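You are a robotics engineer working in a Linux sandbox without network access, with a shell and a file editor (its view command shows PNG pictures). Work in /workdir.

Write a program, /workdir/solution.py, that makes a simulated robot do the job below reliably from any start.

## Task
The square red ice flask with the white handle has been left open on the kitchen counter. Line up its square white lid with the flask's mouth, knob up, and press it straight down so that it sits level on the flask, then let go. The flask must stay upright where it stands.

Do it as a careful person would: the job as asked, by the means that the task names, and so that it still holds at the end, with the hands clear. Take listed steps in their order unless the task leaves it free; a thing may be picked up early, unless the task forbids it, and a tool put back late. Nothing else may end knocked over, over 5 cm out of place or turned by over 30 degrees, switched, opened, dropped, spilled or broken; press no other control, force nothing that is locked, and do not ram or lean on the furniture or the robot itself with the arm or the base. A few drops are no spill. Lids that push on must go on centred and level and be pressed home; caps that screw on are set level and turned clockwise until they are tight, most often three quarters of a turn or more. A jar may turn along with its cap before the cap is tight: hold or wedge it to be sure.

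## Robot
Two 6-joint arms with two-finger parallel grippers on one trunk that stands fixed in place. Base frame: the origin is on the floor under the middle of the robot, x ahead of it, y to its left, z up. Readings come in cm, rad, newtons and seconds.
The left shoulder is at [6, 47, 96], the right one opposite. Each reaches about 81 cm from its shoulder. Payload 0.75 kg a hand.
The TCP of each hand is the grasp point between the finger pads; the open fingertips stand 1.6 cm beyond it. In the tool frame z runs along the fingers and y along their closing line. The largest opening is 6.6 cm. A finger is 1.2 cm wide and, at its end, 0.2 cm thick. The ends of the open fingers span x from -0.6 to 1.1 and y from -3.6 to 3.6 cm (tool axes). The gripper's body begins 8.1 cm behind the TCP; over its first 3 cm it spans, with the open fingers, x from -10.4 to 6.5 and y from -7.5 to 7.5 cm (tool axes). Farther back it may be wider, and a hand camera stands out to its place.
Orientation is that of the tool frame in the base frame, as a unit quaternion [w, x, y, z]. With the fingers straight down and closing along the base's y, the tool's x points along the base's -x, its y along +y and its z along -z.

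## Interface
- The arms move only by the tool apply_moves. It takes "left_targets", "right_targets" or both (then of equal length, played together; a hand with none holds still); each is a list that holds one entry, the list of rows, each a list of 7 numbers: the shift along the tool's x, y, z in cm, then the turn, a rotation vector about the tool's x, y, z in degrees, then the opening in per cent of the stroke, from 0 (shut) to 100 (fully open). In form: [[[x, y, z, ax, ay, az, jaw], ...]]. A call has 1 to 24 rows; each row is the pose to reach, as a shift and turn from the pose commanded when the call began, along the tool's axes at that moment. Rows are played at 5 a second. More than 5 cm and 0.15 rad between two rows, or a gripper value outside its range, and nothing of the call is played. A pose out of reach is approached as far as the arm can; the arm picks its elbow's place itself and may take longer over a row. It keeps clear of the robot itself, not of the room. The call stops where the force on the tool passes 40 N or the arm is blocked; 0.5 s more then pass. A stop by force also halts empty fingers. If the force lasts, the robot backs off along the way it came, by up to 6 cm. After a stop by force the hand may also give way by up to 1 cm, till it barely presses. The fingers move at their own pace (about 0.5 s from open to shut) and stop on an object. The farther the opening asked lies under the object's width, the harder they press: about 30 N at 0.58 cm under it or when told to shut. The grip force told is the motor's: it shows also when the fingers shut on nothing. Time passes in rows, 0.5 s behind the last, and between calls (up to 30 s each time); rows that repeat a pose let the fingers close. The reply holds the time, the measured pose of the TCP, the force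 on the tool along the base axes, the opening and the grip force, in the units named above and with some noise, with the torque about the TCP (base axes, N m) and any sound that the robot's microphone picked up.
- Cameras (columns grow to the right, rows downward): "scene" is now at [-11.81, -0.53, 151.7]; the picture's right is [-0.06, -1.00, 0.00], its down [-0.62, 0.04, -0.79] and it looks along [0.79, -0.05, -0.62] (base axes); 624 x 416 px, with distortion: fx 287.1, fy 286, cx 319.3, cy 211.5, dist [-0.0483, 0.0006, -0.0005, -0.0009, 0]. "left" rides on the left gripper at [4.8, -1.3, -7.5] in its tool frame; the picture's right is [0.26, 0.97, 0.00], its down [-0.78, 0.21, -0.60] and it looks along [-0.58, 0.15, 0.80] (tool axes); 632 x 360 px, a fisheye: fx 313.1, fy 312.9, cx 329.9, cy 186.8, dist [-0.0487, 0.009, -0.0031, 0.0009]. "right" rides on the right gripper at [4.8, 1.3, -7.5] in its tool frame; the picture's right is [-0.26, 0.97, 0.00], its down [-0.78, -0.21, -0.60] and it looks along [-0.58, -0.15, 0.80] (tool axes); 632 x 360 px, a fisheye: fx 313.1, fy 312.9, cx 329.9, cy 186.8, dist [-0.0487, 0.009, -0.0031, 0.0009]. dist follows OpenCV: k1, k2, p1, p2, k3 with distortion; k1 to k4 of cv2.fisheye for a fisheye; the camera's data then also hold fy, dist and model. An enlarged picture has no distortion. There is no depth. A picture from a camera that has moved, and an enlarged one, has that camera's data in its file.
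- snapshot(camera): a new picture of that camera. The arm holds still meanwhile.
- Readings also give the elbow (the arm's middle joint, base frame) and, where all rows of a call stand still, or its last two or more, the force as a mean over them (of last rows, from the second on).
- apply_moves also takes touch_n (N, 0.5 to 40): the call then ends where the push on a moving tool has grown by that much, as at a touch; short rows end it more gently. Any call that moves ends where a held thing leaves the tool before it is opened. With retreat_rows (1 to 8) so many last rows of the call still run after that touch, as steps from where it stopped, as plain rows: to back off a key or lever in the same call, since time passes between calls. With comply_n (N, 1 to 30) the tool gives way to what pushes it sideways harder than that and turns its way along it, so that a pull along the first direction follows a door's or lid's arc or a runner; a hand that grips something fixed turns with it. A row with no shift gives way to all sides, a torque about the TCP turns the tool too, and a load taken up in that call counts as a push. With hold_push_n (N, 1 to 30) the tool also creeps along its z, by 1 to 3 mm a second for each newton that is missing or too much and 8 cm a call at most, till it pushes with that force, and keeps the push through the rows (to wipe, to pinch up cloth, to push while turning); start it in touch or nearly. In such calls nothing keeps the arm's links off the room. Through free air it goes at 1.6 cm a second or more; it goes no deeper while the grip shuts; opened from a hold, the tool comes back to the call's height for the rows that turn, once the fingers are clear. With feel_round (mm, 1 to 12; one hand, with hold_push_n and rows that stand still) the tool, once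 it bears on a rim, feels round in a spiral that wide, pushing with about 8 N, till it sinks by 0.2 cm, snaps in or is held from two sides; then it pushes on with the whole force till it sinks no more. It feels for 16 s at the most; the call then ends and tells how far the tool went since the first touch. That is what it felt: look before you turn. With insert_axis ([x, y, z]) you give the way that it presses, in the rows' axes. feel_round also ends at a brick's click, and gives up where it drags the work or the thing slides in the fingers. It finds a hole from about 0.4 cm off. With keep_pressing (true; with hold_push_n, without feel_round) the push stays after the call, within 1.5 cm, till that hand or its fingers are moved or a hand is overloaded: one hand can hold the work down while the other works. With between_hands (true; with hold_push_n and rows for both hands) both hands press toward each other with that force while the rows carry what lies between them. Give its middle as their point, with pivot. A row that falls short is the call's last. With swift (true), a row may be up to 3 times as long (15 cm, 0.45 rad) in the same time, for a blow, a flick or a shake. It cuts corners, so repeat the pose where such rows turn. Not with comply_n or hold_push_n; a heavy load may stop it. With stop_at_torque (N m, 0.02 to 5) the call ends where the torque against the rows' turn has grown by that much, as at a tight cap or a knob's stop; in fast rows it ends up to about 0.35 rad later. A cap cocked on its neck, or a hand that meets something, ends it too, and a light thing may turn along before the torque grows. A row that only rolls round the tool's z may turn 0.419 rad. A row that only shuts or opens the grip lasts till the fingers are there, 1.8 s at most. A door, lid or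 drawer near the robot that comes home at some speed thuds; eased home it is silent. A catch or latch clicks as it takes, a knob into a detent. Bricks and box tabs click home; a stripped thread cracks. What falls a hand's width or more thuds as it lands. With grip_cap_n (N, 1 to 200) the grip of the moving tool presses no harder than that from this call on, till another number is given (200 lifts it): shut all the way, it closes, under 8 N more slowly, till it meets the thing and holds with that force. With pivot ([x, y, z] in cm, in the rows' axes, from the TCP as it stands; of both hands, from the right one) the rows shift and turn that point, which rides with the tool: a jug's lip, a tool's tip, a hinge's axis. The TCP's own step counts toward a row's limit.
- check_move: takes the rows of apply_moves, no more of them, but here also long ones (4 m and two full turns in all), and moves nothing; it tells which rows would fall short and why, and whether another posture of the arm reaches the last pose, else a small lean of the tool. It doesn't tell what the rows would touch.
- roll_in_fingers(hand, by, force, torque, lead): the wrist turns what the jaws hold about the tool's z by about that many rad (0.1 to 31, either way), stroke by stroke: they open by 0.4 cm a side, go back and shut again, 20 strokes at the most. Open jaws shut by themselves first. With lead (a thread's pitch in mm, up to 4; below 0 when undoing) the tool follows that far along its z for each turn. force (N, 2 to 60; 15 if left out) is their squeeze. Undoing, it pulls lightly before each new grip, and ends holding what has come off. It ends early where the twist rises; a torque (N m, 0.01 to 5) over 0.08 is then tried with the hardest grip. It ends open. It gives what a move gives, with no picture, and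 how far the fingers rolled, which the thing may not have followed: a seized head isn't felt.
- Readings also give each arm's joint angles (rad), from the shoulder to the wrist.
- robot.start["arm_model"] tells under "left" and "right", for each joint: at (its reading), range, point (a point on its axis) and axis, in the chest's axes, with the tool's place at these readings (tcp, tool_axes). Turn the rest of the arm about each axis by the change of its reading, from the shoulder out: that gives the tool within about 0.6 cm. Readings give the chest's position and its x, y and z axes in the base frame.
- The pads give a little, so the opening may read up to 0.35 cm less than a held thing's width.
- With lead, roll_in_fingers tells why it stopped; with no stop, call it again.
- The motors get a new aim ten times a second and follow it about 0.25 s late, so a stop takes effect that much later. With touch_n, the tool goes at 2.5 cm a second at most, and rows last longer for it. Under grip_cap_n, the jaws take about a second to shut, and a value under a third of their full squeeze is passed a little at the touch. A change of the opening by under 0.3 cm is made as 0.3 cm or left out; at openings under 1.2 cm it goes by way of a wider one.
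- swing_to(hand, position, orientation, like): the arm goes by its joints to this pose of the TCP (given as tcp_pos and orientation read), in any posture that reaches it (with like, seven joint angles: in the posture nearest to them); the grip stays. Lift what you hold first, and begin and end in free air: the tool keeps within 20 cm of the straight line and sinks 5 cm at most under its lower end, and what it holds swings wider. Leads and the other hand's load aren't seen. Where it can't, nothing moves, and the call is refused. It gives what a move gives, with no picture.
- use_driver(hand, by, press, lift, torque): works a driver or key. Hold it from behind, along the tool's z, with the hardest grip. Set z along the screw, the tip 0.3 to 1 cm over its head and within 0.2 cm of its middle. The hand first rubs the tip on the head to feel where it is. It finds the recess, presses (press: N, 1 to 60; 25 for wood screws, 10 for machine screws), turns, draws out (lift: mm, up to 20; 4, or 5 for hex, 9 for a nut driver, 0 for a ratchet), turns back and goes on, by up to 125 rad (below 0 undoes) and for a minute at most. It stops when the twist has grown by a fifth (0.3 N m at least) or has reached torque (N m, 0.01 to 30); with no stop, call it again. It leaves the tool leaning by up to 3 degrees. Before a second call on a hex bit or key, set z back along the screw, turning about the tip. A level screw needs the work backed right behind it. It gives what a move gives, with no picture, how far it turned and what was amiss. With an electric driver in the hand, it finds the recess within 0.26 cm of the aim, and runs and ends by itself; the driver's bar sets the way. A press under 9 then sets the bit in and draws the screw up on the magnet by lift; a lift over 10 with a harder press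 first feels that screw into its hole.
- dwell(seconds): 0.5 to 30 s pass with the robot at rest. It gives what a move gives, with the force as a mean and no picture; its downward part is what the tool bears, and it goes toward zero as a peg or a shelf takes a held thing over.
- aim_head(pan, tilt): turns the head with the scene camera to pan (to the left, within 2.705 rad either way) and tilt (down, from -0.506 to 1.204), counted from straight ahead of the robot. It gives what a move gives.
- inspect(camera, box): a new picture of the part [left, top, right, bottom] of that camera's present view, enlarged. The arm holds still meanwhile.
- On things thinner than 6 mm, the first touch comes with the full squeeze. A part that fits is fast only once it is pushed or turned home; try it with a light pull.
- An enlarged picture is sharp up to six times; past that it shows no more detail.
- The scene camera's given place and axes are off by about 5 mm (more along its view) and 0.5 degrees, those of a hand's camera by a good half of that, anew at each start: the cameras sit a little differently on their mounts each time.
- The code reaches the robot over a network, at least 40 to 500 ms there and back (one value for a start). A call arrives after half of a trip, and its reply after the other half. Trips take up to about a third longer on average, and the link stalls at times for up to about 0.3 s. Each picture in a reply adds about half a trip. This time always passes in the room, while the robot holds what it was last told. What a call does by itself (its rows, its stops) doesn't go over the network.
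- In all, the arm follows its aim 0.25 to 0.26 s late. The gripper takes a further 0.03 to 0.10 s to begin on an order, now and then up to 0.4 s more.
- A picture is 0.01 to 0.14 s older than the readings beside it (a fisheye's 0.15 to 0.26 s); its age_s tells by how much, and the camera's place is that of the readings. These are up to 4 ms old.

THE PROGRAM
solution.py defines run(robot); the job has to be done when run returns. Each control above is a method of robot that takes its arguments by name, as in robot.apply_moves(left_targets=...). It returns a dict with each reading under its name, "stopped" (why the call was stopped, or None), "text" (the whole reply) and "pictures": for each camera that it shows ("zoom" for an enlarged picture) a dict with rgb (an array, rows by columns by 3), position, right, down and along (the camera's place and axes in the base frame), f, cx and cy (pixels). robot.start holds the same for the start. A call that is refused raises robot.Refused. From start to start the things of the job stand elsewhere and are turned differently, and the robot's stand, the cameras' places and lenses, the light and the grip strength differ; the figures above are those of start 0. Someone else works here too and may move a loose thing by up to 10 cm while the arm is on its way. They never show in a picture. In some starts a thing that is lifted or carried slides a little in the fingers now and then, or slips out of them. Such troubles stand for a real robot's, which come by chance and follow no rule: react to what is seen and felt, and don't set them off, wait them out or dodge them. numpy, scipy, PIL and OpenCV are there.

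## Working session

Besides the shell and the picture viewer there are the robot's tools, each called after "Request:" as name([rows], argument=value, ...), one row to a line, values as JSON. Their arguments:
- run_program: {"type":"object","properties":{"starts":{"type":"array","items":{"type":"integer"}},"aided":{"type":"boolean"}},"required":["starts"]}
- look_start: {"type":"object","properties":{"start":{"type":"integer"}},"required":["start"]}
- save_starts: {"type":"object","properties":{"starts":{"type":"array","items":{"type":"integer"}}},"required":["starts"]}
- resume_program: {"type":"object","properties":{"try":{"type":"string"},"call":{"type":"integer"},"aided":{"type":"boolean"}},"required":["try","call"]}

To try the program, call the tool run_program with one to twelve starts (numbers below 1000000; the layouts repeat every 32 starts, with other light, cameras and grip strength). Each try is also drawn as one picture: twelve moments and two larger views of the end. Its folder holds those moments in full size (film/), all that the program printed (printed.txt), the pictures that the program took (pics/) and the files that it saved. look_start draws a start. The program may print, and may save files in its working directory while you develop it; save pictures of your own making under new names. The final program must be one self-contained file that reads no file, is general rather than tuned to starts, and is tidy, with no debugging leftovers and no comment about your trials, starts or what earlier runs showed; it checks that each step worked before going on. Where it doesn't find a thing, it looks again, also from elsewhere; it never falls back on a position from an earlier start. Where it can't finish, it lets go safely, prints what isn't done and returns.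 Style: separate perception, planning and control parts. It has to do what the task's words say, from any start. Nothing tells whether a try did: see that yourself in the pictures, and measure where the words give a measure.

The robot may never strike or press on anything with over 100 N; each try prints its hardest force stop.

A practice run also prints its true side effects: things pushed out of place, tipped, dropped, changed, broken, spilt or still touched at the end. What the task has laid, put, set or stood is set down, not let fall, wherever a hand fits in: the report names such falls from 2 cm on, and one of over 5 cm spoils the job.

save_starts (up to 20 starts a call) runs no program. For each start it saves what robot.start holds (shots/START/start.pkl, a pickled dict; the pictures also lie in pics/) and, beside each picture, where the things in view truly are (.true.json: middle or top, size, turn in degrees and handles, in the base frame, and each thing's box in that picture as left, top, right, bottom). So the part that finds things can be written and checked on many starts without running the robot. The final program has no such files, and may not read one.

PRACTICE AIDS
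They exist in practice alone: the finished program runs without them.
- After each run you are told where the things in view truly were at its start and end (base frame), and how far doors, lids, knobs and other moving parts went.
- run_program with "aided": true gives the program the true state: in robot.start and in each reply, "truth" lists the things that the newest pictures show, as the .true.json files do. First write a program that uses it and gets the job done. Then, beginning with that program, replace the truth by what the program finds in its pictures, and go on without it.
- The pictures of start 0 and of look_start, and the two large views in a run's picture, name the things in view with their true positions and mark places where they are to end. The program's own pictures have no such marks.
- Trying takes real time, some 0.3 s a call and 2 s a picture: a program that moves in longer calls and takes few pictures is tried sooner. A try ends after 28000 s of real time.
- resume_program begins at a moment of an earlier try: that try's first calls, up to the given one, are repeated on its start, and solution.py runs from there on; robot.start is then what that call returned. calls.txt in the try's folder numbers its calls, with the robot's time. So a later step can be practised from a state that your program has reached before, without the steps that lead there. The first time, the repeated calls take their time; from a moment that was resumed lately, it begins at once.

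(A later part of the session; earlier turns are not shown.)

```bash
cd /workdir && cat src/a_head.py src/b_see.py
```

```text
"""Close the red ice flask with its white lid.

The lid is taken by its knob, lined up over the flask's mouth under the eye of the head
camera, pressed down and let go. Where no single arm reaches both things, one arm first
sets the lid down on the counter for the other.

Lengths are in cm and angles in rad, in the base frame unless said otherwise.
"""
from dataclasses import dataclass

import cv2
import numpy as np
from scipy.spatial.transform import Rotation

# ======================================================================================
# Geometry
# ======================================================================================

UP = np.array([0.0, 0.0, 1.0])
QUARTER = np.pi / 2

COUNTER_TOP = 85.0
COUNTER_SLAB = 3.9
FLASK_HEIGHT = 15.0
FLASK_HALF = 6.8
LID_HALF = 7.1
KNOB_WIDTH = 2.65


def turn_about(axis, angle):
    """Rotation matrices about coordinate axis 0, 1 or 2, for one angle or an array of them."""
    angle = np.asarray(angle, float)
    i, j = (axis + 1) % 3, (axis + 2) % 3
    m = np.zeros(angle.shape + (3, 3))
    m[..., axis, axis] = 1.0
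    m[..., i, i] = m[..., j, j] = np.cos(angle)
    m[..., j, i] = np.sin(angle)
    m[..., i, j] = -np.sin(angle)
    return m


def to_matrix(rotvec):
    return Rotation.from_rotvec(rotvec).as_matrix()


def to_rotvec(matrix):
    return Rotation.from_matrix(matrix).as_rotvec()


def within_quarter(angle):
    """The smallest turn that is the same as this one for a square thing."""
    return (angle + QUARTER / 2) % QUARTER - QUARTER / 2


@dataclass(frozen=True)
class Pose:
    """A position and axes. A thing's position is the middle of its underside."""
    p: np.ndarray
    R: np.ndarray

    @staticmethod
    def upright(p, yaw):
        return Pose(np.array(p, float), turn_about(2, yaw))

    def __matmul__(self, other):
        return Pose(self.place(other.p), self.R @ other.R)

    def place(self, points):
        return np.asarray(points) @ self.R.T + self.p

    def inverse(self):
        return Pose(-self.p @ self.R, self.R.T)

    def shifted(self, shift):
        return Pose(self.p + shift, self.R)

    def turned(self, rotvec, pivot):
        turn = to_matrix(rotvec)
        return Pose(pivot + turn @ (self.p - pivot), turn @ self.R)

    def toward(self, other, share):
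        turn = to_rotvec(self.R.T @ other.R)
        return Pose(self.p + share * (other.p - self.p), self.R @ to_matrix(share * turn))

    def distance(self, other):
        return np.linalg.norm(other.p - self.p)

    def angle(self, other):
        return np.linalg.norm(to_rotvec(self.R.T @ other.R))

    @property
    def yaw(self):
        return np.arctan2(self.R[1, 0] - self.R[0, 1], self.R[0, 0] + self.R[1, 1])

    @property
    def tilt(self):
        return np.arccos(np.clip(self.R[2, 2], -1.0, 1.0))


def ring(half, z, corners, power=4):
    """A level outline: a rounded square, or with power 2 a circle."""
    angle = np.arange(corners) * 2 * np.pi / corners
    c, s = np.cos(angle), np.sin(angle)
    radius = half / (np.abs(c) ** power + np.abs(s) ** power) ** (1 / power)
    return np.stack([radius * c, radius * s, np.full(corners, z)], 1)


def block(xs, ys, zs):
    return np.array([[x, y, z] for x in xs for y in ys for z in zs], float)


# Each shape is a list of convex parts, given by their corners.
LID_PLATE = np.vstack([ring(LID_HALF, 0.0, 24), ring(LID_HALF, 1.65, 24), ring(1.35, 2.3, 24, 2)])
LID_KNOB = np.vstack([ring(1.35, 2.3, 24, 2), ring(1.35, 4.35, 24, 2), ring(1.2, 4.5, 24, 2)])
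LID_SHAPE = [LID_PLATE, LID_KNOB]
FLASK_SHAPE = [np.vstack([ring(6.2, 0.0, 28), ring(FLASK_HALF, FLASK_HEIGHT, 28)])]

# The open hand, in tool axes.
HAND_FINGERS = np.vstack([block((-0.5, 0.5), (-3.6, 3.6), (1.6,)), block((-2.8, 3.0), (-6.0, 6.0), (-5.2, -8.1))])
HAND_RAIL = block((-2.8, 2.8), (-7.5, -4.0, 4.0, 7.5), (-8.1, -11.1))
HAND_CAMERA = np.vstack([block((6.6,), (-2.3, 2.3), (-8.3,)), block((2.8, 5.7), (-2.3, 2.3), (-7.1, -9.6))])
HAND_BRACKET = block((-10.4, -2.8), (-2.6, 2.6), (-9.0, -14.5))
HAND_WRIST = block((-3.3, 3.3), (-4.2, 4.2), (-11.1, -16.0, -22.0))
HAND_SHAPE = [HAND_FINGERS, HAND_RAIL, HAND_CAMERA, HAND_BRACKET, HAND_WRIST]


@dataclass(frozen=True)
class World:
    """Where the things stand, and the x of the counter's front edge."""
    edge: float
    flask: Pose
    lid: Pose

    @property
    def seat(self):
        """The lid's pose when it closes the flask."""
        return self.flask.shifted(FLASK_HEIGHT * UP)


class Kinematics:
    """One arm: waist, shoulder and elbow place the wrist, whose three joints meet in a point.

    Poses may come in arrays. The main angles are the heading, the upper arm's lean from
    upright and the forearm's bend from straight.
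    """

    def __init__(self, start, hand):
        model = start["arm_model"][hand]
        shoulder, elbow, wrist = np.array(model["point"], float)[[1, 3, 5]]
        self.shoulder = shoulder + start["chest position"]
        self.upper = np.linalg.norm(elbow - shoulder)
        self.fore = np.linalg.norm(wrist - elbow)
        self.tool = np.linalg.norm(model["tcp"] - wrist)

    def wrist(self, p, R):
        return p - self.tool * R[..., 2] - self.shoulder

    def main_angles(self, p, R):
        x, y, z = np.moveaxis(self.wrist(p, R), -1, 0)
        a, b = self.upper, self.fore
        d = np.clip(np.sqrt(x * x + y * y + z * z), 10.0, a + b - 1e-3)
        lean = np.arctan2(np.hypot(x, y), z) - np.arccos((a * a + d * d - b * b) / (2 * a * d))
        bend = np.arccos((d * d - a * a - b * b) / (2 * a * b))
        return np.stack([np.arctan2(y, x), lean, bend], -1)

    def forearm_axes(self, angles):
        """Axes whose z runs along the forearm and whose y is the elbow's axis."""
        return turn_about(2, angles[..., 0]) @ turn_about(1, angles[..., 1] + angles[..., 2])

    def elbow(self, angles):
        return self.shoulder + self.upper * (turn_about(2, angles[0]) @ turn_about(1, angles[1]))[:, 2]

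    def pose(self, angles, R):
        """The tool's pose at these main angles, with these tool axes."""
        return Pose(self.elbow(angles) + self.fore * self.forearm_axes(angles)[:, 2] + self.tool * R[:, 2], R)

    def wrist_angles(self, p, R):
        """The forearm's roll and the wrist's bend."""
        fingers = np.einsum("...ji,...j->...i", self.forearm_axes(self.main_angles(p, R)), R[..., 2])
        return np.arctan2(fingers[..., 1], fingers[..., 0]), np.arccos(np.clip(fingers[..., 2], -1.0, 1.0))

    def shape(self, tool):
        """The hand and the forearm as convex parts in the base frame."""
        angles = self.main_angles(tool.p, tool.R)
        forearm = Pose(self.elbow(angles), self.forearm_axes(angles))
        return [tool.place(part) for part in HAND_SHAPE] + [forearm.place(block((-4, 4), (-4.5, 4.5), (-4, self.fore)))]


# ======================================================================================
# Perception
# ======================================================================================

class View:
    """One picture with its camera."""

    def __init__(self, picture):
        self.rgb = picture["rgb"].astype(np.float32)
        self.height, self.width = self.rgb.shape[:2]
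        self.position = np.array(picture["position"], float)
        self.axes = np.array([picture[k] for k in ("right", "down", "along")], float)
        self.focal = np.array([picture["f"], picture.get("fy", picture["f"])], float)
        self.centre = np.array([picture["cx"], picture["cy"]], float)
        self.fisheye = picture.get("model") == "fisheye"
        self.dist = np.array(picture.get("dist", np.zeros(5)), float)

    def project(self, points):
        x, y, z = np.moveaxis((np.asarray(points) - self.position) @ self.axes.T, -1, 0)
        if self.fisheye:
            r = np.hypot(x, y) + 1e-9
            theta = np.arctan2(r, z)
            gain = theta / r * np.polyval(np.r_[self.dist[3::-1], 1.0], theta ** 2)
            a, b = x * gain, y * gain
        else:
            k1, k2, p1, p2, k3 = self.dist
            x, y = x / z, y / z
            r2 = x * x + y * y
            gain = np.polyval([k3, k2, k1, 1.0], r2)
            a = x * gain + 2 * p1 * x * y + p2 * (r2 + 2 * x * x)
            b = y * gain + 2 * p2 * x * y + p1 * (r2 + 2 * y * y)
        return np.stack([a, b], -1) * self.focal + self.centre

    def contains(self, pixels, margin=0.0):
        upper = np.array([self.width, self.height]) - 1 - margin
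        return np.all((pixels >= margin) & (pixels <= upper), -1)

    def whiteness(self):
        return self.rgb.min(2)

    def redness(self):
        return self.rgb[..., 0] - self.rgb[..., 1:].max(2)


def sample(image, pixels):
    """The image's values at an array of pixel positions."""
    flat = pixels.reshape(len(pixels), -1, 2).astype(np.float32)
    values = cv2.remap(image, flat, None, cv2.INTER_LINEAR, borderMode=cv2.BORDER_REPLICATE)
    return values.reshape(pixels.shape[:-1] + image.shape[2:])


def silhouette(part, pose, eye, spacing):
    """Points round a convex part's outline as seen from the eye, and the outline's direction there."""
    rays = pose.place(part) - eye
    ahead = rays.mean(0) / np.linalg.norm(rays.mean(0))
    side = np.cross(ahead, UP)
    side /= np.linalg.norm(side)
    flat = np.stack([rays @ side, rays @ np.cross(ahead, side)], 1) / np.maximum(rays @ ahead, 0.1)[:, None]
    corners = part[cv2.convexHull(flat.astype(np.float32), returnPoints=False)[:, 0]]
    sides = np.roll(corners, -1, 0) - corners
    lengths = np.linalg.norm(sides, axis=1)
    ends = np.cumsum(lengths)
    along = np.arange(spacing / 2, ends[-1], spacing)
    k = np.searchsorted(ends, along)
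    directions = sides[k] / lengths[k, None]
    return corners[k] + directions * (along - ends[k] + lengths[k])[:, None], directions


def cover(view, parts, pose, grow=0):
    """A mask of the pixels that these parts hide."""
    mask = np.zeros((view.height, view.width), np.uint8)
    for part in parts:
        points, _ = silhouette(part, pose, view.position, 0.3)
        cv2.fillPoly(mask, [np.round(view.project(pose.place(points))).astype(np.int32)], 1)
    return cv2.dilate(mask, np.ones((2 * grow + 1,) * 2, np.uint8))


def outline(view, shape, pose, hidden=None):
    """A shape's visible outline: points in its own axes, their pixels and the outward normals."""
    found = []
    for part in shape:
        size = np.ptp(part[:, 0])
        points, directions = silhouette(part, pose, view.position, min(0.35, size / 20))
        pixels = view.project(pose.place(points))
        tangents = view.project(pose.place(points + 0.01 * directions)) - pixels
        normals = tangents[:, ::-1] * [1, -1] / (np.linalg.norm(tangents, axis=1)[:, None] + 1e-9)
        keep = view.contains(pixels, 5)
        for other in shape:
            if other is not part:
                keep &= sample(cover(view, [other], pose, 2), pixels) == 0
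        if hidden is not None:
            keep &= sample(hidden, pixels) == 0
        found.append((points[keep], pixels[keep], normals[keep]))
    return [np.concatenate(column) for column in zip(*found)]


def edge_profiles(tone, pixels, normals, reach, width):
    """How much each place along each normal looks like the end of an even, bright area."""
    steps = np.arange(-reach - width, reach + width + 1)
    across = np.linspace(-width, width, 5)
    tangents = normals[:, ::-1] * [-1, 1]
    grid = (pixels[:, None, None] + steps[:, None, None] * normals[:, None, None]
            + across[:, None] * tangents[:, None, None])
    values = sample(tone, grid)
    windows = np.lib.stride_tricks.sliding_window_view(values.mean(2), width, axis=1).mean(2)
    rough = np.lib.stride_tricks.sliding_window_view(values.std(2), width, axis=1).mean(2)
    count = 2 * reach + 1
    return windows[:, :count] - windows[:, -count:] - 2.0 * rough[:, :count]


def find_edges(tone, pixels, normals, reach, width):
    """The offset along each normal to the best edge, and that edge's strength."""
    score = edge_profiles(tone, pixels, normals, reach + 1, width)
    rows = np.arange(len(score))
    best = score[:, 1:-1].argmax(1) + 1
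    before, peak, after = (score[rows, best + k] for k in (-1, 0, 1))
    is_peak = (peak >= before) & (peak >= after)
    fraction = 0.5 * (after - before) / np.maximum(2 * peak - before - after, 1e-6)
    return best - reach - 1 + np.clip(fraction, -0.5, 0.5), np.where(is_peak, peak, 0.0)


@dataclass(frozen=True)
class Fit:
    """A pose found in a picture, and the share of the outline that lies on an edge there."""
    pose: Pose
    support: float


def fit_shape(view, tone, shape, prior, spread, reaches, pivot=None, hidden=None):
    """Move a shape till its outline lies on the picture's edges.

    The pose may stray from the prior by about `spread`: three shifts, then three turns about
    the pivot. `reaches` tells, round by round, how many pixels away edges are sought.
    """
    pivot = prior.p if pivot is None else pivot
    spread = np.asarray(spread, float)

    def posed(x):
        return prior.turned(x[3:] * spread[3:], pivot).shifted(x[:3] * spread[:3])

    x = np.zeros(6)
    support = 0.0
    for reach in reaches:
        points, pixels, normals = outline(view, shape, posed(x), hidden)
        if len(points) < 15:
            return Fit(prior, 0.0)
        offsets, strength = find_edges(tone, pixels, normals, reach, 2 if reach < 5 else 4)
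        edges = pixels + offsets[:, None] * normals
        trust = np.clip((strength - 4.0) / 20.0, 0.0, 1.0)

        def misses(x):
            return np.sum((view.project(posed(x).place(points)) - edges) * normals, 1)

        slopes = np.stack([misses(x + 1e-3 * e) - misses(x) for e in np.eye(6)], 1) / 1e-3
        for scale in np.geomspace(reach, max(reach / 5, 0.6), 5):
            miss = misses(x)
            weight = trust / (1 + (miss / scale) ** 2) ** 2 / (2 * scale) ** 2
            normal_matrix = slopes.T @ (slopes * weight[:, None]) + np.eye(6)
            x = x - np.linalg.solve(normal_matrix, slopes.T @ (weight * miss) + x)
        support = float(np.mean((np.abs(misses(x)) < 1.2) & (trust > 0.2)))
    return Fit(posed(x), support)
```

```bash
cd /workdir && cat src/c_find.py src/d_plan.py; cat dev.py tplan.py
```

```text
def find_counter_edge(view):
    """The x where the stone slab begins above the red cabinets, or None."""
    x, y = np.meshgrid(np.arange(35.0, 75.0, 0.1), np.arange(-45.0, 45.0, 1.0), indexing="ij")
    pixels = view.project(np.stack([x, y, np.full_like(x, COUNTER_TOP - COUNTER_SLAB)], -1))
    profile = np.median(sample(view.whiteness() - view.redness(), pixels), 1)
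    means = np.convolve(profile, np.ones(20) / 20, "valid")
    rise = means[20:] - means[:-20]
    return float(x[rise.argmax() + 20, 0]) if rise.max() > 15 else None


def guess_flasks(view, edge):
    """Rough places of large, strongly red things that stand on the counter, likeliest first."""
    x, y = np.meshgrid(np.arange(edge, edge + 60.0, 0.5), np.arange(-70.0, 70.0, 0.5), indexing="ij")
    pixels = view.project(np.stack([x, y, np.full_like(x, COUNTER_TOP)], -1))
    red = (view.redness() > 0.5 * view.rgb[..., 0] + 5).astype(np.float32)
    mask = ((sample(red, pixels) > 0.5) & view.contains(pixels)).astype(np.uint8)
    mask = cv2.morphologyEx(mask, cv2.MORPH_OPEN, np.ones((3, 3), np.uint8))
    count, labels, stats, _ = cv2.connectedComponentsWithStats(mask)
    guesses = []
    for k in sorted(range(1, count), key=lambda k: -stats[k, cv2.CC_STAT_AREA])[:2]:
        if stats[k, cv2.CC_STAT_AREA] > 200:
            points = np.stack([x[labels == k], y[labels == k]], 1)
            away = points.mean(0) - view.position[:2]
            away /= np.linalg.norm(away)
            aside = np.array([-away[1], away[0]])
            depth = points @ away
            middle = depth.min() + 0.97 * FLASK_HALF
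            foot = points[depth < middle + 2.0] @ aside
            guesses.append(np.r_[middle * away + 0.5 * (foot.min() + foot.max()) * aside, COUNTER_TOP])
    return guesses


def guess_lids(view, edge, level):
    """Rough places of even, white patches of the lid's size at this level, likeliest first."""
    x, y = np.meshgrid(np.arange(edge - 12.0, edge + 42.0, 0.5), np.arange(-75.0, 75.0, 0.5), indexing="ij")
    pixels = view.project(np.stack([x, y, np.full_like(x, level + 1.3)], -1))
    white = sample(view.whiteness(), pixels) * view.contains(pixels)
    radius = np.hypot(*np.mgrid[-11:11.1:0.5, -11:11.1:0.5])

    def mean_over(image, area):
        return cv2.filter2D(image, -1, area.astype(np.float32) / area.sum())

    inside = mean_over(white, radius < 6.0)
    uneven = np.sqrt(np.maximum(mean_over(white ** 2, radius < 6.0) - inside ** 2, 0.0))
    score = inside - uneven - mean_over(white, (radius > 9.0) & (radius < 11.0))
    score[(x < edge - 2.0) | (x > edge + 32.0)] = 0.0
    guesses = []
    while len(guesses) < 3 and score.max() > 10:
        best = np.unravel_index(score.argmax(), score.shape)
        guesses.append(np.array([x[best], y[best], level]))
        score[np.hypot(x - x[best], y - y[best]) < 10.0] = 0.0
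    return guesses


STANDING = (2.0, 2.0, 1.0, 0.01, 0.01, 0.3)     # how far a fit may stray for a thing that stands level
WIDE_SEARCH = (30, 20, 10, 5, 3, 3)
NARROW_SEARCH = (10, 5, 3, 3)


def fit_standing(view, tone, shape, place, hidden=None):
    """The best fit near this place, whichever way the thing is turned."""
    fits = [fit_shape(view, tone, shape, Pose.upright(place, yaw), STANDING, WIDE_SEARCH, hidden=hidden)
            for yaw in np.arange(4) * QUARTER / 4]
    return max(fits, key=lambda fit: fit.support)


# ======================================================================================
# Planning
# ======================================================================================

GRIP_HEIGHT = 3.6       # where the fingers' middle line crosses the knob, above the lid's underside
GRIP_LEAD = 0.3         # how far beyond the TCP it does so
LIFT = 3.0              # the gap under a carried lid
HIGH_ROAD = 110.0       # an empty hand travels this high
PITCHES = np.radians([25, 28, 31, 35, 40, 45, 50])
RELAY_COST = 4.0
HOPELESS = 1e3

HAND_POINTS = np.vstack(HAND_SHAPE)
LID_POINTS = ring(LID_HALF, 0.0, 16)


def tool_axes(heading, pitch):
    """Fingers that point along the heading and down by the pitch, with the hand's camera below."""
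    return turn_about(2, heading) @ turn_about(1, QUARTER + np.asarray(pitch))


def tool_at(lid_p, heading, pitch):
    """The position and axes of a tool that holds the knob of a level lid."""
    R = tool_axes(heading, pitch)
    return lid_p + GRIP_HEIGHT * UP - GRIP_LEAD * R[..., 2], R


def approach_steps(lid_p, heading, pitch):
    """The tool's way in to the knob: high up, at a look from afar, at a close look, and there."""
    ahead = turn_about(2, heading)[..., 0]
    steep = np.maximum(pitch, np.radians(45))
    far = lid_p - 7.0 * ahead + 6.0 * UP
    high = far + np.maximum(HIGH_ROAD - GRIP_HEIGHT - far[..., 2:], 0.0) * UP - 3.0 * ahead
    return [tool_at(high, heading, steep), tool_at(far, heading, steep),
            tool_at(lid_p - 2.0 * ahead + 2.2 * UP, heading, pitch), tool_at(lid_p, heading, pitch)]


def flask_distance(flask, points):
    """How far points are from the flask, with room for its handle on any side."""
    local = (points - flask.p) @ flask.R
    x, y, z = np.abs(local[..., 0]), np.abs(local[..., 1]), local[..., 2]

    def rounded_square(half, corner):
        dx, dy = x - half + corner, y - half + corner
        return np.hypot(np.maximum(dx, 0), np.maximum(dy, 0)) + np.minimum(np.maximum(dx, dy), 0) - corner

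    def slab(flat, low, high):
        return np.hypot(np.maximum(flat, 0), np.maximum(np.maximum(low - z, z - high), 0))

    return np.minimum(slab(rounded_square(FLASK_HALF, 3.7), 0.0, FLASK_HEIGHT), slab(rounded_square(8.0, 3.0), 8.5, 13.0))


def penalty(value, fine, limit):
    """0 while the value is on the good side of `fine`, rising to 4 at the limit, hopeless beyond."""
    excess = np.maximum((value - fine) / (limit - fine), 0.0)
    return 4.0 * excess ** 2 + HOPELESS * (excess > 1.0)


def posture_cost(arm, world, p, R):
    """The cost of tool poses (axes: option, step): stretch, wrist singularity, flask and counter."""
    roll, bend = arm.wrist_angles(p, R)
    stretch = arm.upper + arm.fore - np.linalg.norm(arm.wrist(p, R), axis=-1)
    points = HAND_POINTS @ np.swapaxes(R, -1, -2) + p[..., None, :]
    camera = HAND_CAMERA @ np.swapaxes(R, -1, -2) + p[..., None, :]
    headroom = np.maximum(camera[..., 2] - COUNTER_TOP, world.edge - 1.0 - camera[..., 0])
    return (2.0 * penalty(stretch.min(1), 5.5, 0.6)
            + penalty(bend.min(1), 0.35, 0.08) + penalty(bend.max(1), 1.5, 1.9)
            + penalty(np.abs(roll).max(1), 1.5, 2.4)
            + 2.0 * penalty(flask_distance(world.flask, points).min((1, 2)), 3.0, 0.7)
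            + 2.0 * penalty(headroom.min((1, 2)), 2.5, 0.6))


def lid_route(world, start, goal):
    """The lid's stations between two places: lifted, beside the flask at rim height, over the goal."""
    start, goal = np.broadcast_arrays(start, goal)
    over = goal + LIFT * UP
    lifted = start + np.where(start[..., 2:] < COUNTER_TOP + 2.0, LIFT, 0.0) * UP
    out = (start - world.flask.p) * [1, 1, 0]
    distance = np.linalg.norm(out, axis=-1, keepdims=True)
    beside = start - out * np.maximum(1.0 - 19.0 / (distance + 1e-6), 0.0)
    beside[..., 2] = np.maximum(over[..., 2], lifted[..., 2])
    climbs = over[..., 2:] > COUNTER_TOP + FLASK_HEIGHT
    return lifted, np.where(climbs, beside, 0.5 * (lifted + over)), over


def turned_share(route):
    """The share of its turn that the lid has made at the middle station of its route."""
    first, second = (np.linalg.norm((b - a)[..., :2], axis=-1) for a, b in zip(route, route[1:]))
    return first / (first + second + 1e-6)


def carry_cost(arm, world, start, yaw, goal, turn, heading, pitch, holding):
    """The cost of carrying the lid. All but the first two and the last argument hold one entry an option."""
    route = lid_route(world, start, goal)
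    places = np.stack([*route, goal], 1)
    turns = turn[:, None] * np.stack(np.broadcast_arrays(0.0, turned_share(route), 1.0, 1.0), 1)
    blend = np.stack([np.interp(np.arange(10) / 3, np.arange(4), row) for row in np.eye(4)], 1)
    places, turns = blend @ places, turns @ blend.T
    p, R = tool_at(places, heading[:, None] + turns, pitch[:, None])
    if not holding:
        steps = approach_steps(start, heading, pitch)
        for (p0, R0), (p1, R1) in zip(steps, steps[1:]):
            p = np.concatenate([p, np.stack([p0, 0.5 * (p0 + p1), p1], 1)], 1)
            R = np.concatenate([R, np.stack([R0, R1, R1], 1)], 1)
    rims = LID_POINTS @ np.swapaxes(turn_about(2, yaw[:, None] + turns), -1, -2) + places[..., None, :]
    gaps = flask_distance(world.flask, rims).min(2)
    gaps[places[..., 2] > world.seat.p[2] - 1.5] = np.inf
    return (posture_cost(arm, world, p, R)
            + 2.0 * penalty(gaps.min(1), np.minimum(2.5, gaps[:, 0]), np.minimum(0.7, gaps[:, 0] - 0.5))
            + penalty(np.maximum(np.abs(heading), np.abs(heading + turn)), 1.05, 1.5)
            + ((pitch - np.radians(38)) / 0.4) ** 2 + 0.5 * turn ** 2)


def combinations(*values):
    """Every combination of the values' entries, as one array each."""
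    picks = np.meshgrid(*[np.arange(len(v)) for v in values], indexing="ij")
    return [np.asarray(v)[pick.ravel()] for v, pick in zip(values, picks)]


@dataclass(frozen=True)
class Carry:
    """One hand takes the lid from this heading and pitch, turns it and sets it at the goal."""
    hand: str
    heading: float
    pitch: float
    turn: float
    goal: np.ndarray
    closes: bool
    cost: float


def heading_to(arm, place):
    return np.arctan2(place[..., 1] - arm.shoulder[1], place[..., 0] - arm.shoulder[0])


def in_range(arm, places):
    return np.linalg.norm(places - arm.shoulder, axis=-1) < arm.upper + arm.fore + arm.tool - 1.0


def best_carry(arms, world, goal, goal_yaw, grip):
    """The cheapest way to bring the lid to the goal. `grip` is the carry of a hand that holds it."""
    best = None
    for hand, arm in arms.items():
        if (grip and hand != grip.hand) or not in_range(arm, np.array([goal, world.lid.p])).all():
            continue
        headings = [grip.heading] if grip else heading_to(arm, world.lid.p) + np.radians(np.arange(-70, 71, 4))
        turns = within_quarter(goal_yaw - world.lid.yaw) + QUARTER * np.array([-1, 0, 1])
        heading, pitch, turn = combinations(headings, [grip.pitch] if grip else PITCHES, turns)
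        each = np.ones(len(turn))
        cost = carry_cost(arm, world, np.outer(each, world.lid.p), each * world.lid.yaw, np.outer(each, goal),
                          turn, heading, pitch, grip is not None)
        k = cost.argmin()
        if cost[k] < (best.cost if best else HOPELESS):
            closes = goal[2] > COUNTER_TOP + FLASK_HEIGHT / 2
            best = Carry(hand, heading[k], pitch[k], turn[k], goal, closes, cost[k])
    return best


def relay_spots(arms, world):
    """Places on the counter from which some arm can close the flask: (cost, place, yaw), cheapest first."""
    x, y = combinations(world.edge + np.array([4.0, 5.5, 7.0, 9.0]), np.arange(-12.0, 20.0, 1.5))
    places = np.stack([x, y, np.full_like(x, COUNTER_TOP)], 1)
    places = places[flask_distance(world.flask, places) > LID_HALF + 1.0]
    spots = []
    for arm in arms.values():
        if not in_range(arm, world.seat.p):
            continue
        for place in places[np.logical_and.reduce([in_range(each, places) for each in arms.values()])]:
            heading, last, pitch = combinations(heading_to(arm, place) + np.radians(np.arange(-30, 31, 10)),
                                                heading_to(arm, world.seat.p) + np.radians([-20, -10, 0, 10, 20]), PITCHES)
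            each = np.ones(len(pitch))
            yaw = world.flask.yaw - (last - heading)
            cost = carry_cost(arm, world, np.outer(each, place), yaw, np.outer(each, world.seat.p),
                              last - heading, heading, pitch, False)
            rims = LID_POINTS @ np.swapaxes(turn_about(2, yaw), -1, -2) + place + 10.0 * UP
            cost += 2.0 * penalty(flask_distance(world.flask, rims).min(1), 2.5, 0.7)
            cost += penalty(place[0] - world.edge, 8.0, 3.5)
            if cost.min() < HOPELESS:
                spots.append((cost.min(), place, yaw[cost.argmin()]))
    return sorted(spots, key=lambda spot: spot[0])


def plan_carry(arms, world, grip=None):
    """The next carry: onto the flask, or to a spot from where that is much easier. None if there is none."""
    best = best_carry(arms, world, world.seat.p, world.flask.yaw, grip)
    total = best.cost if best else HOPELESS
    if total > RELAY_COST and world.lid.p[2] < world.seat.p[2] - 2.0 or grip and not best:
        for cost, place, yaw in relay_spots(arms, world)[:15]:
            if cost + RELAY_COST >= total:
                break
            carry = best_carry(arms, world, place, yaw, grip)
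            if carry and carry.cost + cost + RELAY_COST < total:
                best, total = carry, carry.cost + cost + RELAY_COST
    return best


import glob, pickle, json, sys, time
exec(''.join(open(f).read() for f in sorted(glob.glob('/workdir/src/*.py'))))
from mont import mont, save
np.set_printoptions(precision=2,suppress=True,linewidth=200)
def tpose(t):
    yaw=np.radians(t['yaw']); c=np.array(t['centre'],float); c[2]=t['foot_top_z'][0] if t['tilt']==0 else c[2]-2.25
    if t['name']=='ice flask': c+=turn_about(2,yaw)@[0,-0.4,0]
    return Pose.upright(c,yaw)
def tget(r,name):
    for t in r['truth']:
        if t['name']==name: return tpose(t)
def draw(view,items,k=1):
    im=cv2.resize(view.rgb.astype(np.uint8),None,fx=k,fy=k,interpolation=cv2.INTER_CUBIC)
    for shape,pose,col in items:
        _,px,n=outline(view,shape,pose)
        for p in px: cv2.circle(im,tuple(np.round((p+.5)*k-.5).astype(int).tolist()),1,col,-1)
    return im
def pic(r): return View(list(r['pictures'].values())[0])
from dev import *
def info(arms,w,c):
    arm=arms[c.hand]; r=lid_route(w,w.lid.p,c.goal); sh=turned_share(r)
    P=[tool_at(p,c.heading+t*c.turn,c.pitch) for p,t in zip([w.lid.p,*r,c.goal],[0,0,sh,1,1])]
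    return '%s %s head %.0f (off %.0f) pitch %.0f turn %.0f cost %.1f wr %s'%(c.hand[0],'CLOSE' if c.closes else c.goal[:2].round(1),np.degrees(c.heading),np.degrees(c.heading-heading_to(arm,w.lid.p)),np.degrees(c.pitch),np.degrees(c.turn),c.cost,np.array([np.linalg.norm(arm.wrist(*p)) for p in P]).round(1))
if __name__=='__main__':
  for s in range(32):
    d=pickle.load(open(f'shots/{s}/start.pkl','rb')); t=json.load(open(f'shots/{s}/pics/000_scene.true.json'))['things']
    arms={h:Kinematics(d,h) for h in ('left','right')}; e=find_counter_edge(View(d['pictures']['scene']))
    w=World(e,tpose(t[1]),tpose(t[0])); t0=time.time(); out=[]
    for k in range(3):
        c=plan_carry(arms,w)
        if c is None: out.append('NONE'); break
        out.append(info(arms,w,c))
        if c.closes: break
        w=World(e,w.flask,Pose.upright(c.goal,w.lid.yaw+c.turn))
    print(s,'e%.1f'%e,'%.1fs'%(time.time()-t0),' | '.join(out if len(out)==1 else [out[0].split(' wr')[0]]+out[1:]))
```

```bash
cd /workdir && cat base.py; cat e6.py; cat mont.py sh.py
```

```text
import numpy as np, pickle, cv2
from scipy.spatial.transform import Rotation as Rot
np.set_printoptions(precision=2,suppress=True,linewidth=200)
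def Rq(q): return Rot.from_quat([q[1],q[2],q[3],q[0]]).as_matrix()
def qR(R):
    x,y,z,w=Rot.from_matrix(R).as_quat(); return [float(w),float(x),float(y),float(z)]
def project(c,P):
    d=np.asarray(P,float)-c['position']
    x=d@c['right'];y=d@c['down'];z=d@c['along']
    fy=c.get('fy',c['f']); m=c.get('model')
    if m=='fisheye':
        r=np.hypot(x,y)+1e-9; th=np.arctan2(r,z); k=c['dist']
        td=th*(1+k[0]*th**2+k[1]*th**4+k[2]*th**6+k[3]*th**8); a=x/r*td;b=y/r*td
    else:
        a=x/z;b=y/z
        if 'dist' in c:
            k1,k2,p1,p2,k3=c['dist']; r2=a*a+b*b; g=1+k1*r2+k2*r2**2+k3*r2**3
            a,b=a*g+2*p1*a*b+p2*(r2+2*a*a), b*g+p1*(r2+2*b*b)+2*p2*a*b
    return np.stack([c['cx']+c['f']*a,c['cy']+fy*b],-1)
def toolR(yaw,pitch):
    a,t=np.radians([yaw,pitch]); z=np.array([np.cos(t)*np.cos(a),np.cos(t)*np.sin(a),-np.sin(t)]); y=np.array([-np.sin(a),np.cos(a),0]); return np.stack([np.cross(y,z),y,z],1)
SH={'left':np.array([6,47,96.]),'right':np.array([6,-47,96.])}
def azim(h,p): d=np.asarray(p)[:2]-SH[h][:2]; return np.degrees(np.arctan2(d[1],d[0]))
class Bot:
    def __init__(s,robot):
        s.r=robot; s.st=dict(robot.start); s.jaw={'left':100,'right':100}; s.log=[]; s.cams=dict(robot.start['pictures'])
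    def up(s,r,tag=''):
        s.st.update(r); s.cams.update(r.get('pictures',{})); s.log.append((tag,r)); return r
    def pose(s,h): return np.array(s.st[h+'_tcp_pos']),Rq(s.st[h+'_orientation'])
    def swing(s,h,p,R): return s.up(s.r.swing_to(hand=h,position=[float(x) for x in p],orientation=qR(R)))
    def rel(s,h,d,w=(0,0,0),jaw=None,step=3.,hold=0,n=None,**kw):
        p,R=s.pose(h); d=R.T@np.asarray(d,float); w=R.T@np.asarray(w,float)
        if jaw is not None: s.jaw[h]=jaw
        n=n or int(max(1,np.ceil(np.linalg.norm(d)/step),np.ceil(np.linalg.norm(w)/0.1)))
        rows=[[*map(float,d*k/n),*map(float,np.degrees(w)*k/n),s.jaw[h]] for k in list(range(1,n+1))+[n]*hold]
        return s.up(s.r.apply_moves(**{h+'_targets':[rows]},**kw))
    def go(s,h,p,R,it=1,**kw):
        for i in range(it):
            p0,R0=s.pose(h); r=s.rel(h,np.asarray(p)-p0,Rot.from_matrix(R@R0.T).as_rotvec(),**kw)
            p0,R0=s.pose(h); print(' go',h,'err',p0-p,np.degrees(Rot.from_matrix(R0@R.T).as_rotvec()),'F',r[h+'_wrist_force'],'wr %.1f'%np.linalg.norm(p0-20*R0[:,2]-SH[h]),r['stopped'])
        return r
    def zoom(s,cam,P,half,tag=''):
        if cam!='scene' or 1: c=s.cams[cam]
        u,v=project(c,P); k=c['f']*half/np.linalg.norm(P-c['position']); H,W=c['rgb'].shape[:2]
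        kw=k*W/H
        box=[int(max(0,u-kw)),int(max(0,v-k)),int(min(W,u+kw)),int(min(H,v+k))]
        return s.up(s.r.inspect(camera=cam,box=box),tag)['pictures']['zoom']
    def snap(s,cam,tag=''): return s.up(s.r.snapshot(camera=cam),tag)['pictures'][cam]
    def truth(s,name):
        for t in s.st['truth']:
            if t['name']==name: return t
    def show(s):
        print('  TRUTH',[(t['name'][4:],t['centre'],t['yaw'],t['tilt'],t['foot_top_z']) for t in s.st['truth'] if 'flask' in t['name']])
    def dump(s): pickle.dump(s.log,open('log.pkl','wb'))
L1,L2,L3=30.587,29.997,19.971
def Rz(a): c,s=np.cos(a),np.sin(a); return np.array([[c,-s,0],[s,c,0],[0,0,1]])
def Ry(a): c,s=np.cos(a),np.sin(a); return np.array([[c,0,s],[0,1,0],[-s,0,c]])
def Rx(a): c,s=np.cos(a),np.sin(a); return np.array([[1,0,0],[0,c,-s],[0,s,c]])
T0=np.array([[0,0,1],[0,1,0],[-1,0,0.]])
def fk(h,q):
    a,s,e,r,b,t=q; Ra=Rz(a); up=Ra@Ry(s+0.1962)@[0,0,L1]; Rf=Ra@Ry(s+e-np.pi/2); R=Rf@Rx(r)@Ry(b)@Rx(t)@T0
    return SH[h]+up+Rf[:,0]*L2+R[:,2]*L3,R
def ik(h,p,R):
    w=np.asarray(p)-L3*R[:,2]-SH[h]; a=np.arctan2(w[1],w[0]); d=min(np.linalg.norm(w),L1+L2-1e-6); el=np.arctan2(w[2],np.hypot(w[0],w[1]))
    u=el+np.arccos((L1**2+d*d-L2**2)/(2*L1*d)); f=el-np.arccos((L2**2+d*d-L1**2)/(2*L2*d))
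    s=np.pi/2-u-0.1962; e=np.pi/2-f-s; M=(Rz(a)@Ry(-f)).T@R@T0.T
    b=np.arccos(np.clip(M[0,0],-1,1)); r=np.arctan2(M[1,0],-M[2,0]); t=np.arctan2(M[0,1],M[0,2])
    return np.array([a,s,e,r,b,t])
SG={'right':np.ones(6),'left':np.array([-1,1,1,-1,1,-1])}
def toread(h,q): v=list(map(float,q*SG[h])); return v[:2]+[0.]+v[2:]
def fromread(h,v): return np.delete(v,2)*SG[h]
class Bot2(Bot):
    def __init__(s,robot): super().__init__(robot); s.cmd={h:s.pose(h) for h in SH}
    def swing(s,h,p,R):
        r=s.up(s.r.swing_to(hand=h,position=[float(x) for x in p],orientation=qR(R),like=toread(h,ik(h,p,R)))); s.cmd[h]=(np.array(p,float),R); s.rep(h,r); return r
    def rep(s,h,r,tag=''):
        p,R=s.pose(h); pc,Rc=s.cmd[h]; r['cmd']=(h,pc,Rc)
        ex=[l for l in r['text'].split('\n') if not l.startswith(('left','right','chest','head','t:','stops so')) or 'reach' in l]
        print(tag,r['t'],'p',p,'e',p-pc,'dq',np.round(1000*(ik(h,p,R)-ik(h,pc,Rc))).astype(int),'F',r[h+'_wrist_force'],*ex)
    def to(s,h,p,R=None,jaw=None,step=3.,hold=0,n=None,tag='',**kw):
        pc,Rc=s.cmd[h]; R=Rc if R is None else R; d=Rc.T@(np.asarray(p,float)-pc); w=Rot.from_matrix(Rc.T@R).as_rotvec()
        if jaw is not None: s.jaw[h]=jaw
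        n=n or int(max(1,np.ceil(np.linalg.norm(d)/step),np.ceil(np.linalg.norm(w)/0.1)))
        rows=[[*map(float,d*k/n),*map(float,np.degrees(w)*k/n),s.jaw[h]] for k in list(range(1,n+1))+[n]*hold]
        r=s.up(s.r.apply_moves(**{h+'_targets':[rows]},**kw)); s.cmd[h]=(np.array(p,float),R)
        if r['stopped'] and 'measured one' in r['stopped']: s.cmd[h]=s.pose(h)
        s.rep(h,r,tag); return r
    def by(s,h,d,w=(0,0,0),**kw): pc,Rc=s.cmd[h]; return s.to(h,pc+d,Rot.from_rotvec(w).as_matrix()@Rc,**kw)
    def toq(s,h,q,**kw): return s.to(h,*fk(h,q),**kw)
LAGP=np.array([-2.0,8,6,-4,-6,-6])/1000; LAGN=np.array([2.0,44,14,4,7,6])/1000
TOLQ=np.array([0.8,1.5,2.5,6,4,6])/1000
def settle(b,h,p,R,it=6,tol=0.08,step=0.4,tag='s'):
    qd=ik(h,p,R)
    for k in range(it):
        pm,Rm=b.pose(h); q=ik(h,pm,Rm); qc=ik(h,*b.cmd[h]); e=qd-q; lag=q-qc
        if np.linalg.norm(pm-p)<tol and np.linalg.norm(Rot.from_matrix(Rm@R.T).as_rotvec())<0.012: break
        lag=np.where(e>0,np.minimum(lag,LAGP),np.maximum(lag,LAGN))
        new=np.where(abs(e)>TOLQ,qd-lag,qc)
        b.toq(h,new,step=max(step,np.linalg.norm(fk(h,new)[0]-b.cmd[h][0])/24+1e-6),tag=tag)
        print('      miss',b.pose(h)[0]-p,np.degrees(Rot.from_matrix(b.pose(h)[1]@R.T).as_rotvec()))
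_dbg=None
def print(*a):
    global _dbg
    if _dbg is None: _dbg=open('dbg.txt','w')
    _dbg.write(' '.join(str(x) for x in a)+'\n'); _dbg.flush()
EDGE={h:[LAGP.copy(),LAGN.copy()] for h in SH}
def follow(b,h,way,step=2.,tag='f',jaw=None,**kw):
    p0,R0=b.pose(h); qp=ik(h,p0,R0); lag=qp-ik(h,*b.cmd[h]); q0=qp.copy(); cm=[]
    for p,R in way:
        w=Rot.from_matrix(R0.T@R).as_rotvec(); n=int(max(1,np.ceil(np.linalg.norm(p-p0)/step),np.ceil(np.linalg.norm(w)/0.07)))
        for k in range(1,n+1):
            q=ik(h,p0+(p-p0)*k/n,R0@Rot.from_rotvec(w*k/n).as_matrix()); e=q-qp; mv=abs(e)>TOLQ
            lag=np.where(mv,np.where(e>0,np.minimum(lag,EDGE[h][0]),np.maximum(lag,EDGE[h][1])),lag) if len(cm)==0 and n<4 else np.where(mv,np.where(e>0,EDGE[h][0],EDGE[h][1]),lag)
            qp=np.where(mv,q,qp); cm.append(fk(h,qp-lag))
        p0,R0=p,R
    if jaw is not None: b.jaw[h]=jaw
    for i in range(0,len(cm),24):
        pc,Rc=b.cmd[h]; rows=[[*map(float,Rc.T@(p-pc)),*map(float,np.degrees(Rot.from_matrix(Rc.T@R).as_rotvec())),b.jaw[h]] for p,R in cm[i:i+24]]
        r=b.up(b.r.apply_moves(**{h+'_targets':[rows]},**kw)); b.cmd[h]=cm[i:i+24][-1]
        if r['stopped'] and 'measured one' in r['stopped']: b.cmd[h]=b.pose(h)
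    b.rep(h,r,tag); print('      miss',b.pose(h)[0]-p0,np.degrees(Rot.from_matrix(b.pose(h)[1]@R0.T).as_rotvec()))
    return r
def run(robot):
    b=Bot2(robot)
    try: main(b)
    finally: b.dump()
def main(b):
    for h in SH: b.swing(h,[38,SH[h][1]*1.05,112],toolR(0,60))
    b.up(b.r.aim_head(pan=0,tilt=0.70)); b.snap('scene','wide')
    L=b.truth('ice flask lid'); F=b.truth('ice flask'); lid=np.array(L['centre']); fl=np.array(F['centre'])
    b.zoom('scene',lid,9.5,'lid'); b.zoom('scene',fl,12,'flask')
    h='left'; k=np.array([lid[0],lid[1],88.5]); R=toolR(azim(h,k)+15,40)
    follow(b,h,[(k-13*R[:,2],R)],step=2.5); b.snap(h,'far'); b.zoom(h,lid,9,'farz')
    follow(b,h,[(k-6*R[:,2],R)],step=1.5); b.snap(h,'near')
    follow(b,h,[(k-1.5*R[:,2],R)],step=1); b.snap(h,'at')
    follow(b,h,[(k-13*R[:,2],R)],step=2.5); follow(b,h,[(np.array([38,49,112.]),toolR(0,60))],step=3); b.snap('scene','end')
import pickle, numpy as np, cv2, sys
def mont(ims, cols):
    h=max(i.shape[0] for i in ims); w=max(i.shape[1] for i in ims)
    rows=(len(ims)+cols-1)//cols
    o=np.zeros((rows*h,cols*w,3),np.uint8)
    for k,i in enumerate(ims):
        o[k//cols*h:k//cols*h+i.shape[0],k%cols*w:k%cols*w+i.shape[1]]=i
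    return o
def save(p,rgb): cv2.imwrite(p,rgb[...,::-1])
def project(c,P):
    d=np.asarray(P,float)-c['position']
    x=d@c['right'];y=d@c['down'];z=d@c['along']
    fy=c.get('fy',c['f']); m=c.get('model')
    if m=='fisheye':
        r=np.hypot(x,y)+1e-9; th=np.arctan2(r,z); k=c['dist']
        td=th*(1+k[0]*th**2+k[1]*th**4+k[2]*th**6+k[3]*th**8); a=x/r*td;b=y/r*td
    else:
        a=x/z;b=y/z
        if 'dist' in c:
            k1,k2,p1,p2,k3=c['dist']; r2=a*a+b*b; g=1+k1*r2+k2*r2**2+k3*r2**3
            a,b=a*g+2*p1*a*b+p2*(r2+2*a*a), b*g+p1*(r2+2*b*b)+2*p2*a*b
    return np.stack([c['cx']+c['f']*a,c['cy']+fy*b],-1)
def rect(c,cen,yaw,z,half=9,res=50):
    g=np.arange(-half*res,half*res)/res; X,Y=np.meshgrid(g,-g); cs,sn=np.cos(np.radians(yaw)),np.sin(np.radians(yaw))
    P=np.stack([cen[0]+cs*X-sn*Y,cen[1]+sn*X+cs*Y,np.full_like(X,z)],-1); uv=project(c,P).astype(np.float32)
    return cv2.remap(c['rgb'],uv[...,0],uv[...,1],cv2.INTER_CUBIC)
import sys
from mont import *
L=pickle.load(open(sys.argv[1]+'/log.pkl','rb')); tags=sys.argv[2].split(','); cols=int(sys.argv[3]) if len(sys.argv)>3 else 3
ims=[]
for i,(t,r) in enumerate(L):
    if t in tags:
        for k,c in r.get('pictures',{}).items():
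            im=c['rgb'].copy(); cv2.putText(im,f'{i} {t}',(5,20),0,0.7,(255,255,0),2); ims.append(im)
save('view/a.png',mont(ims,cols))
```

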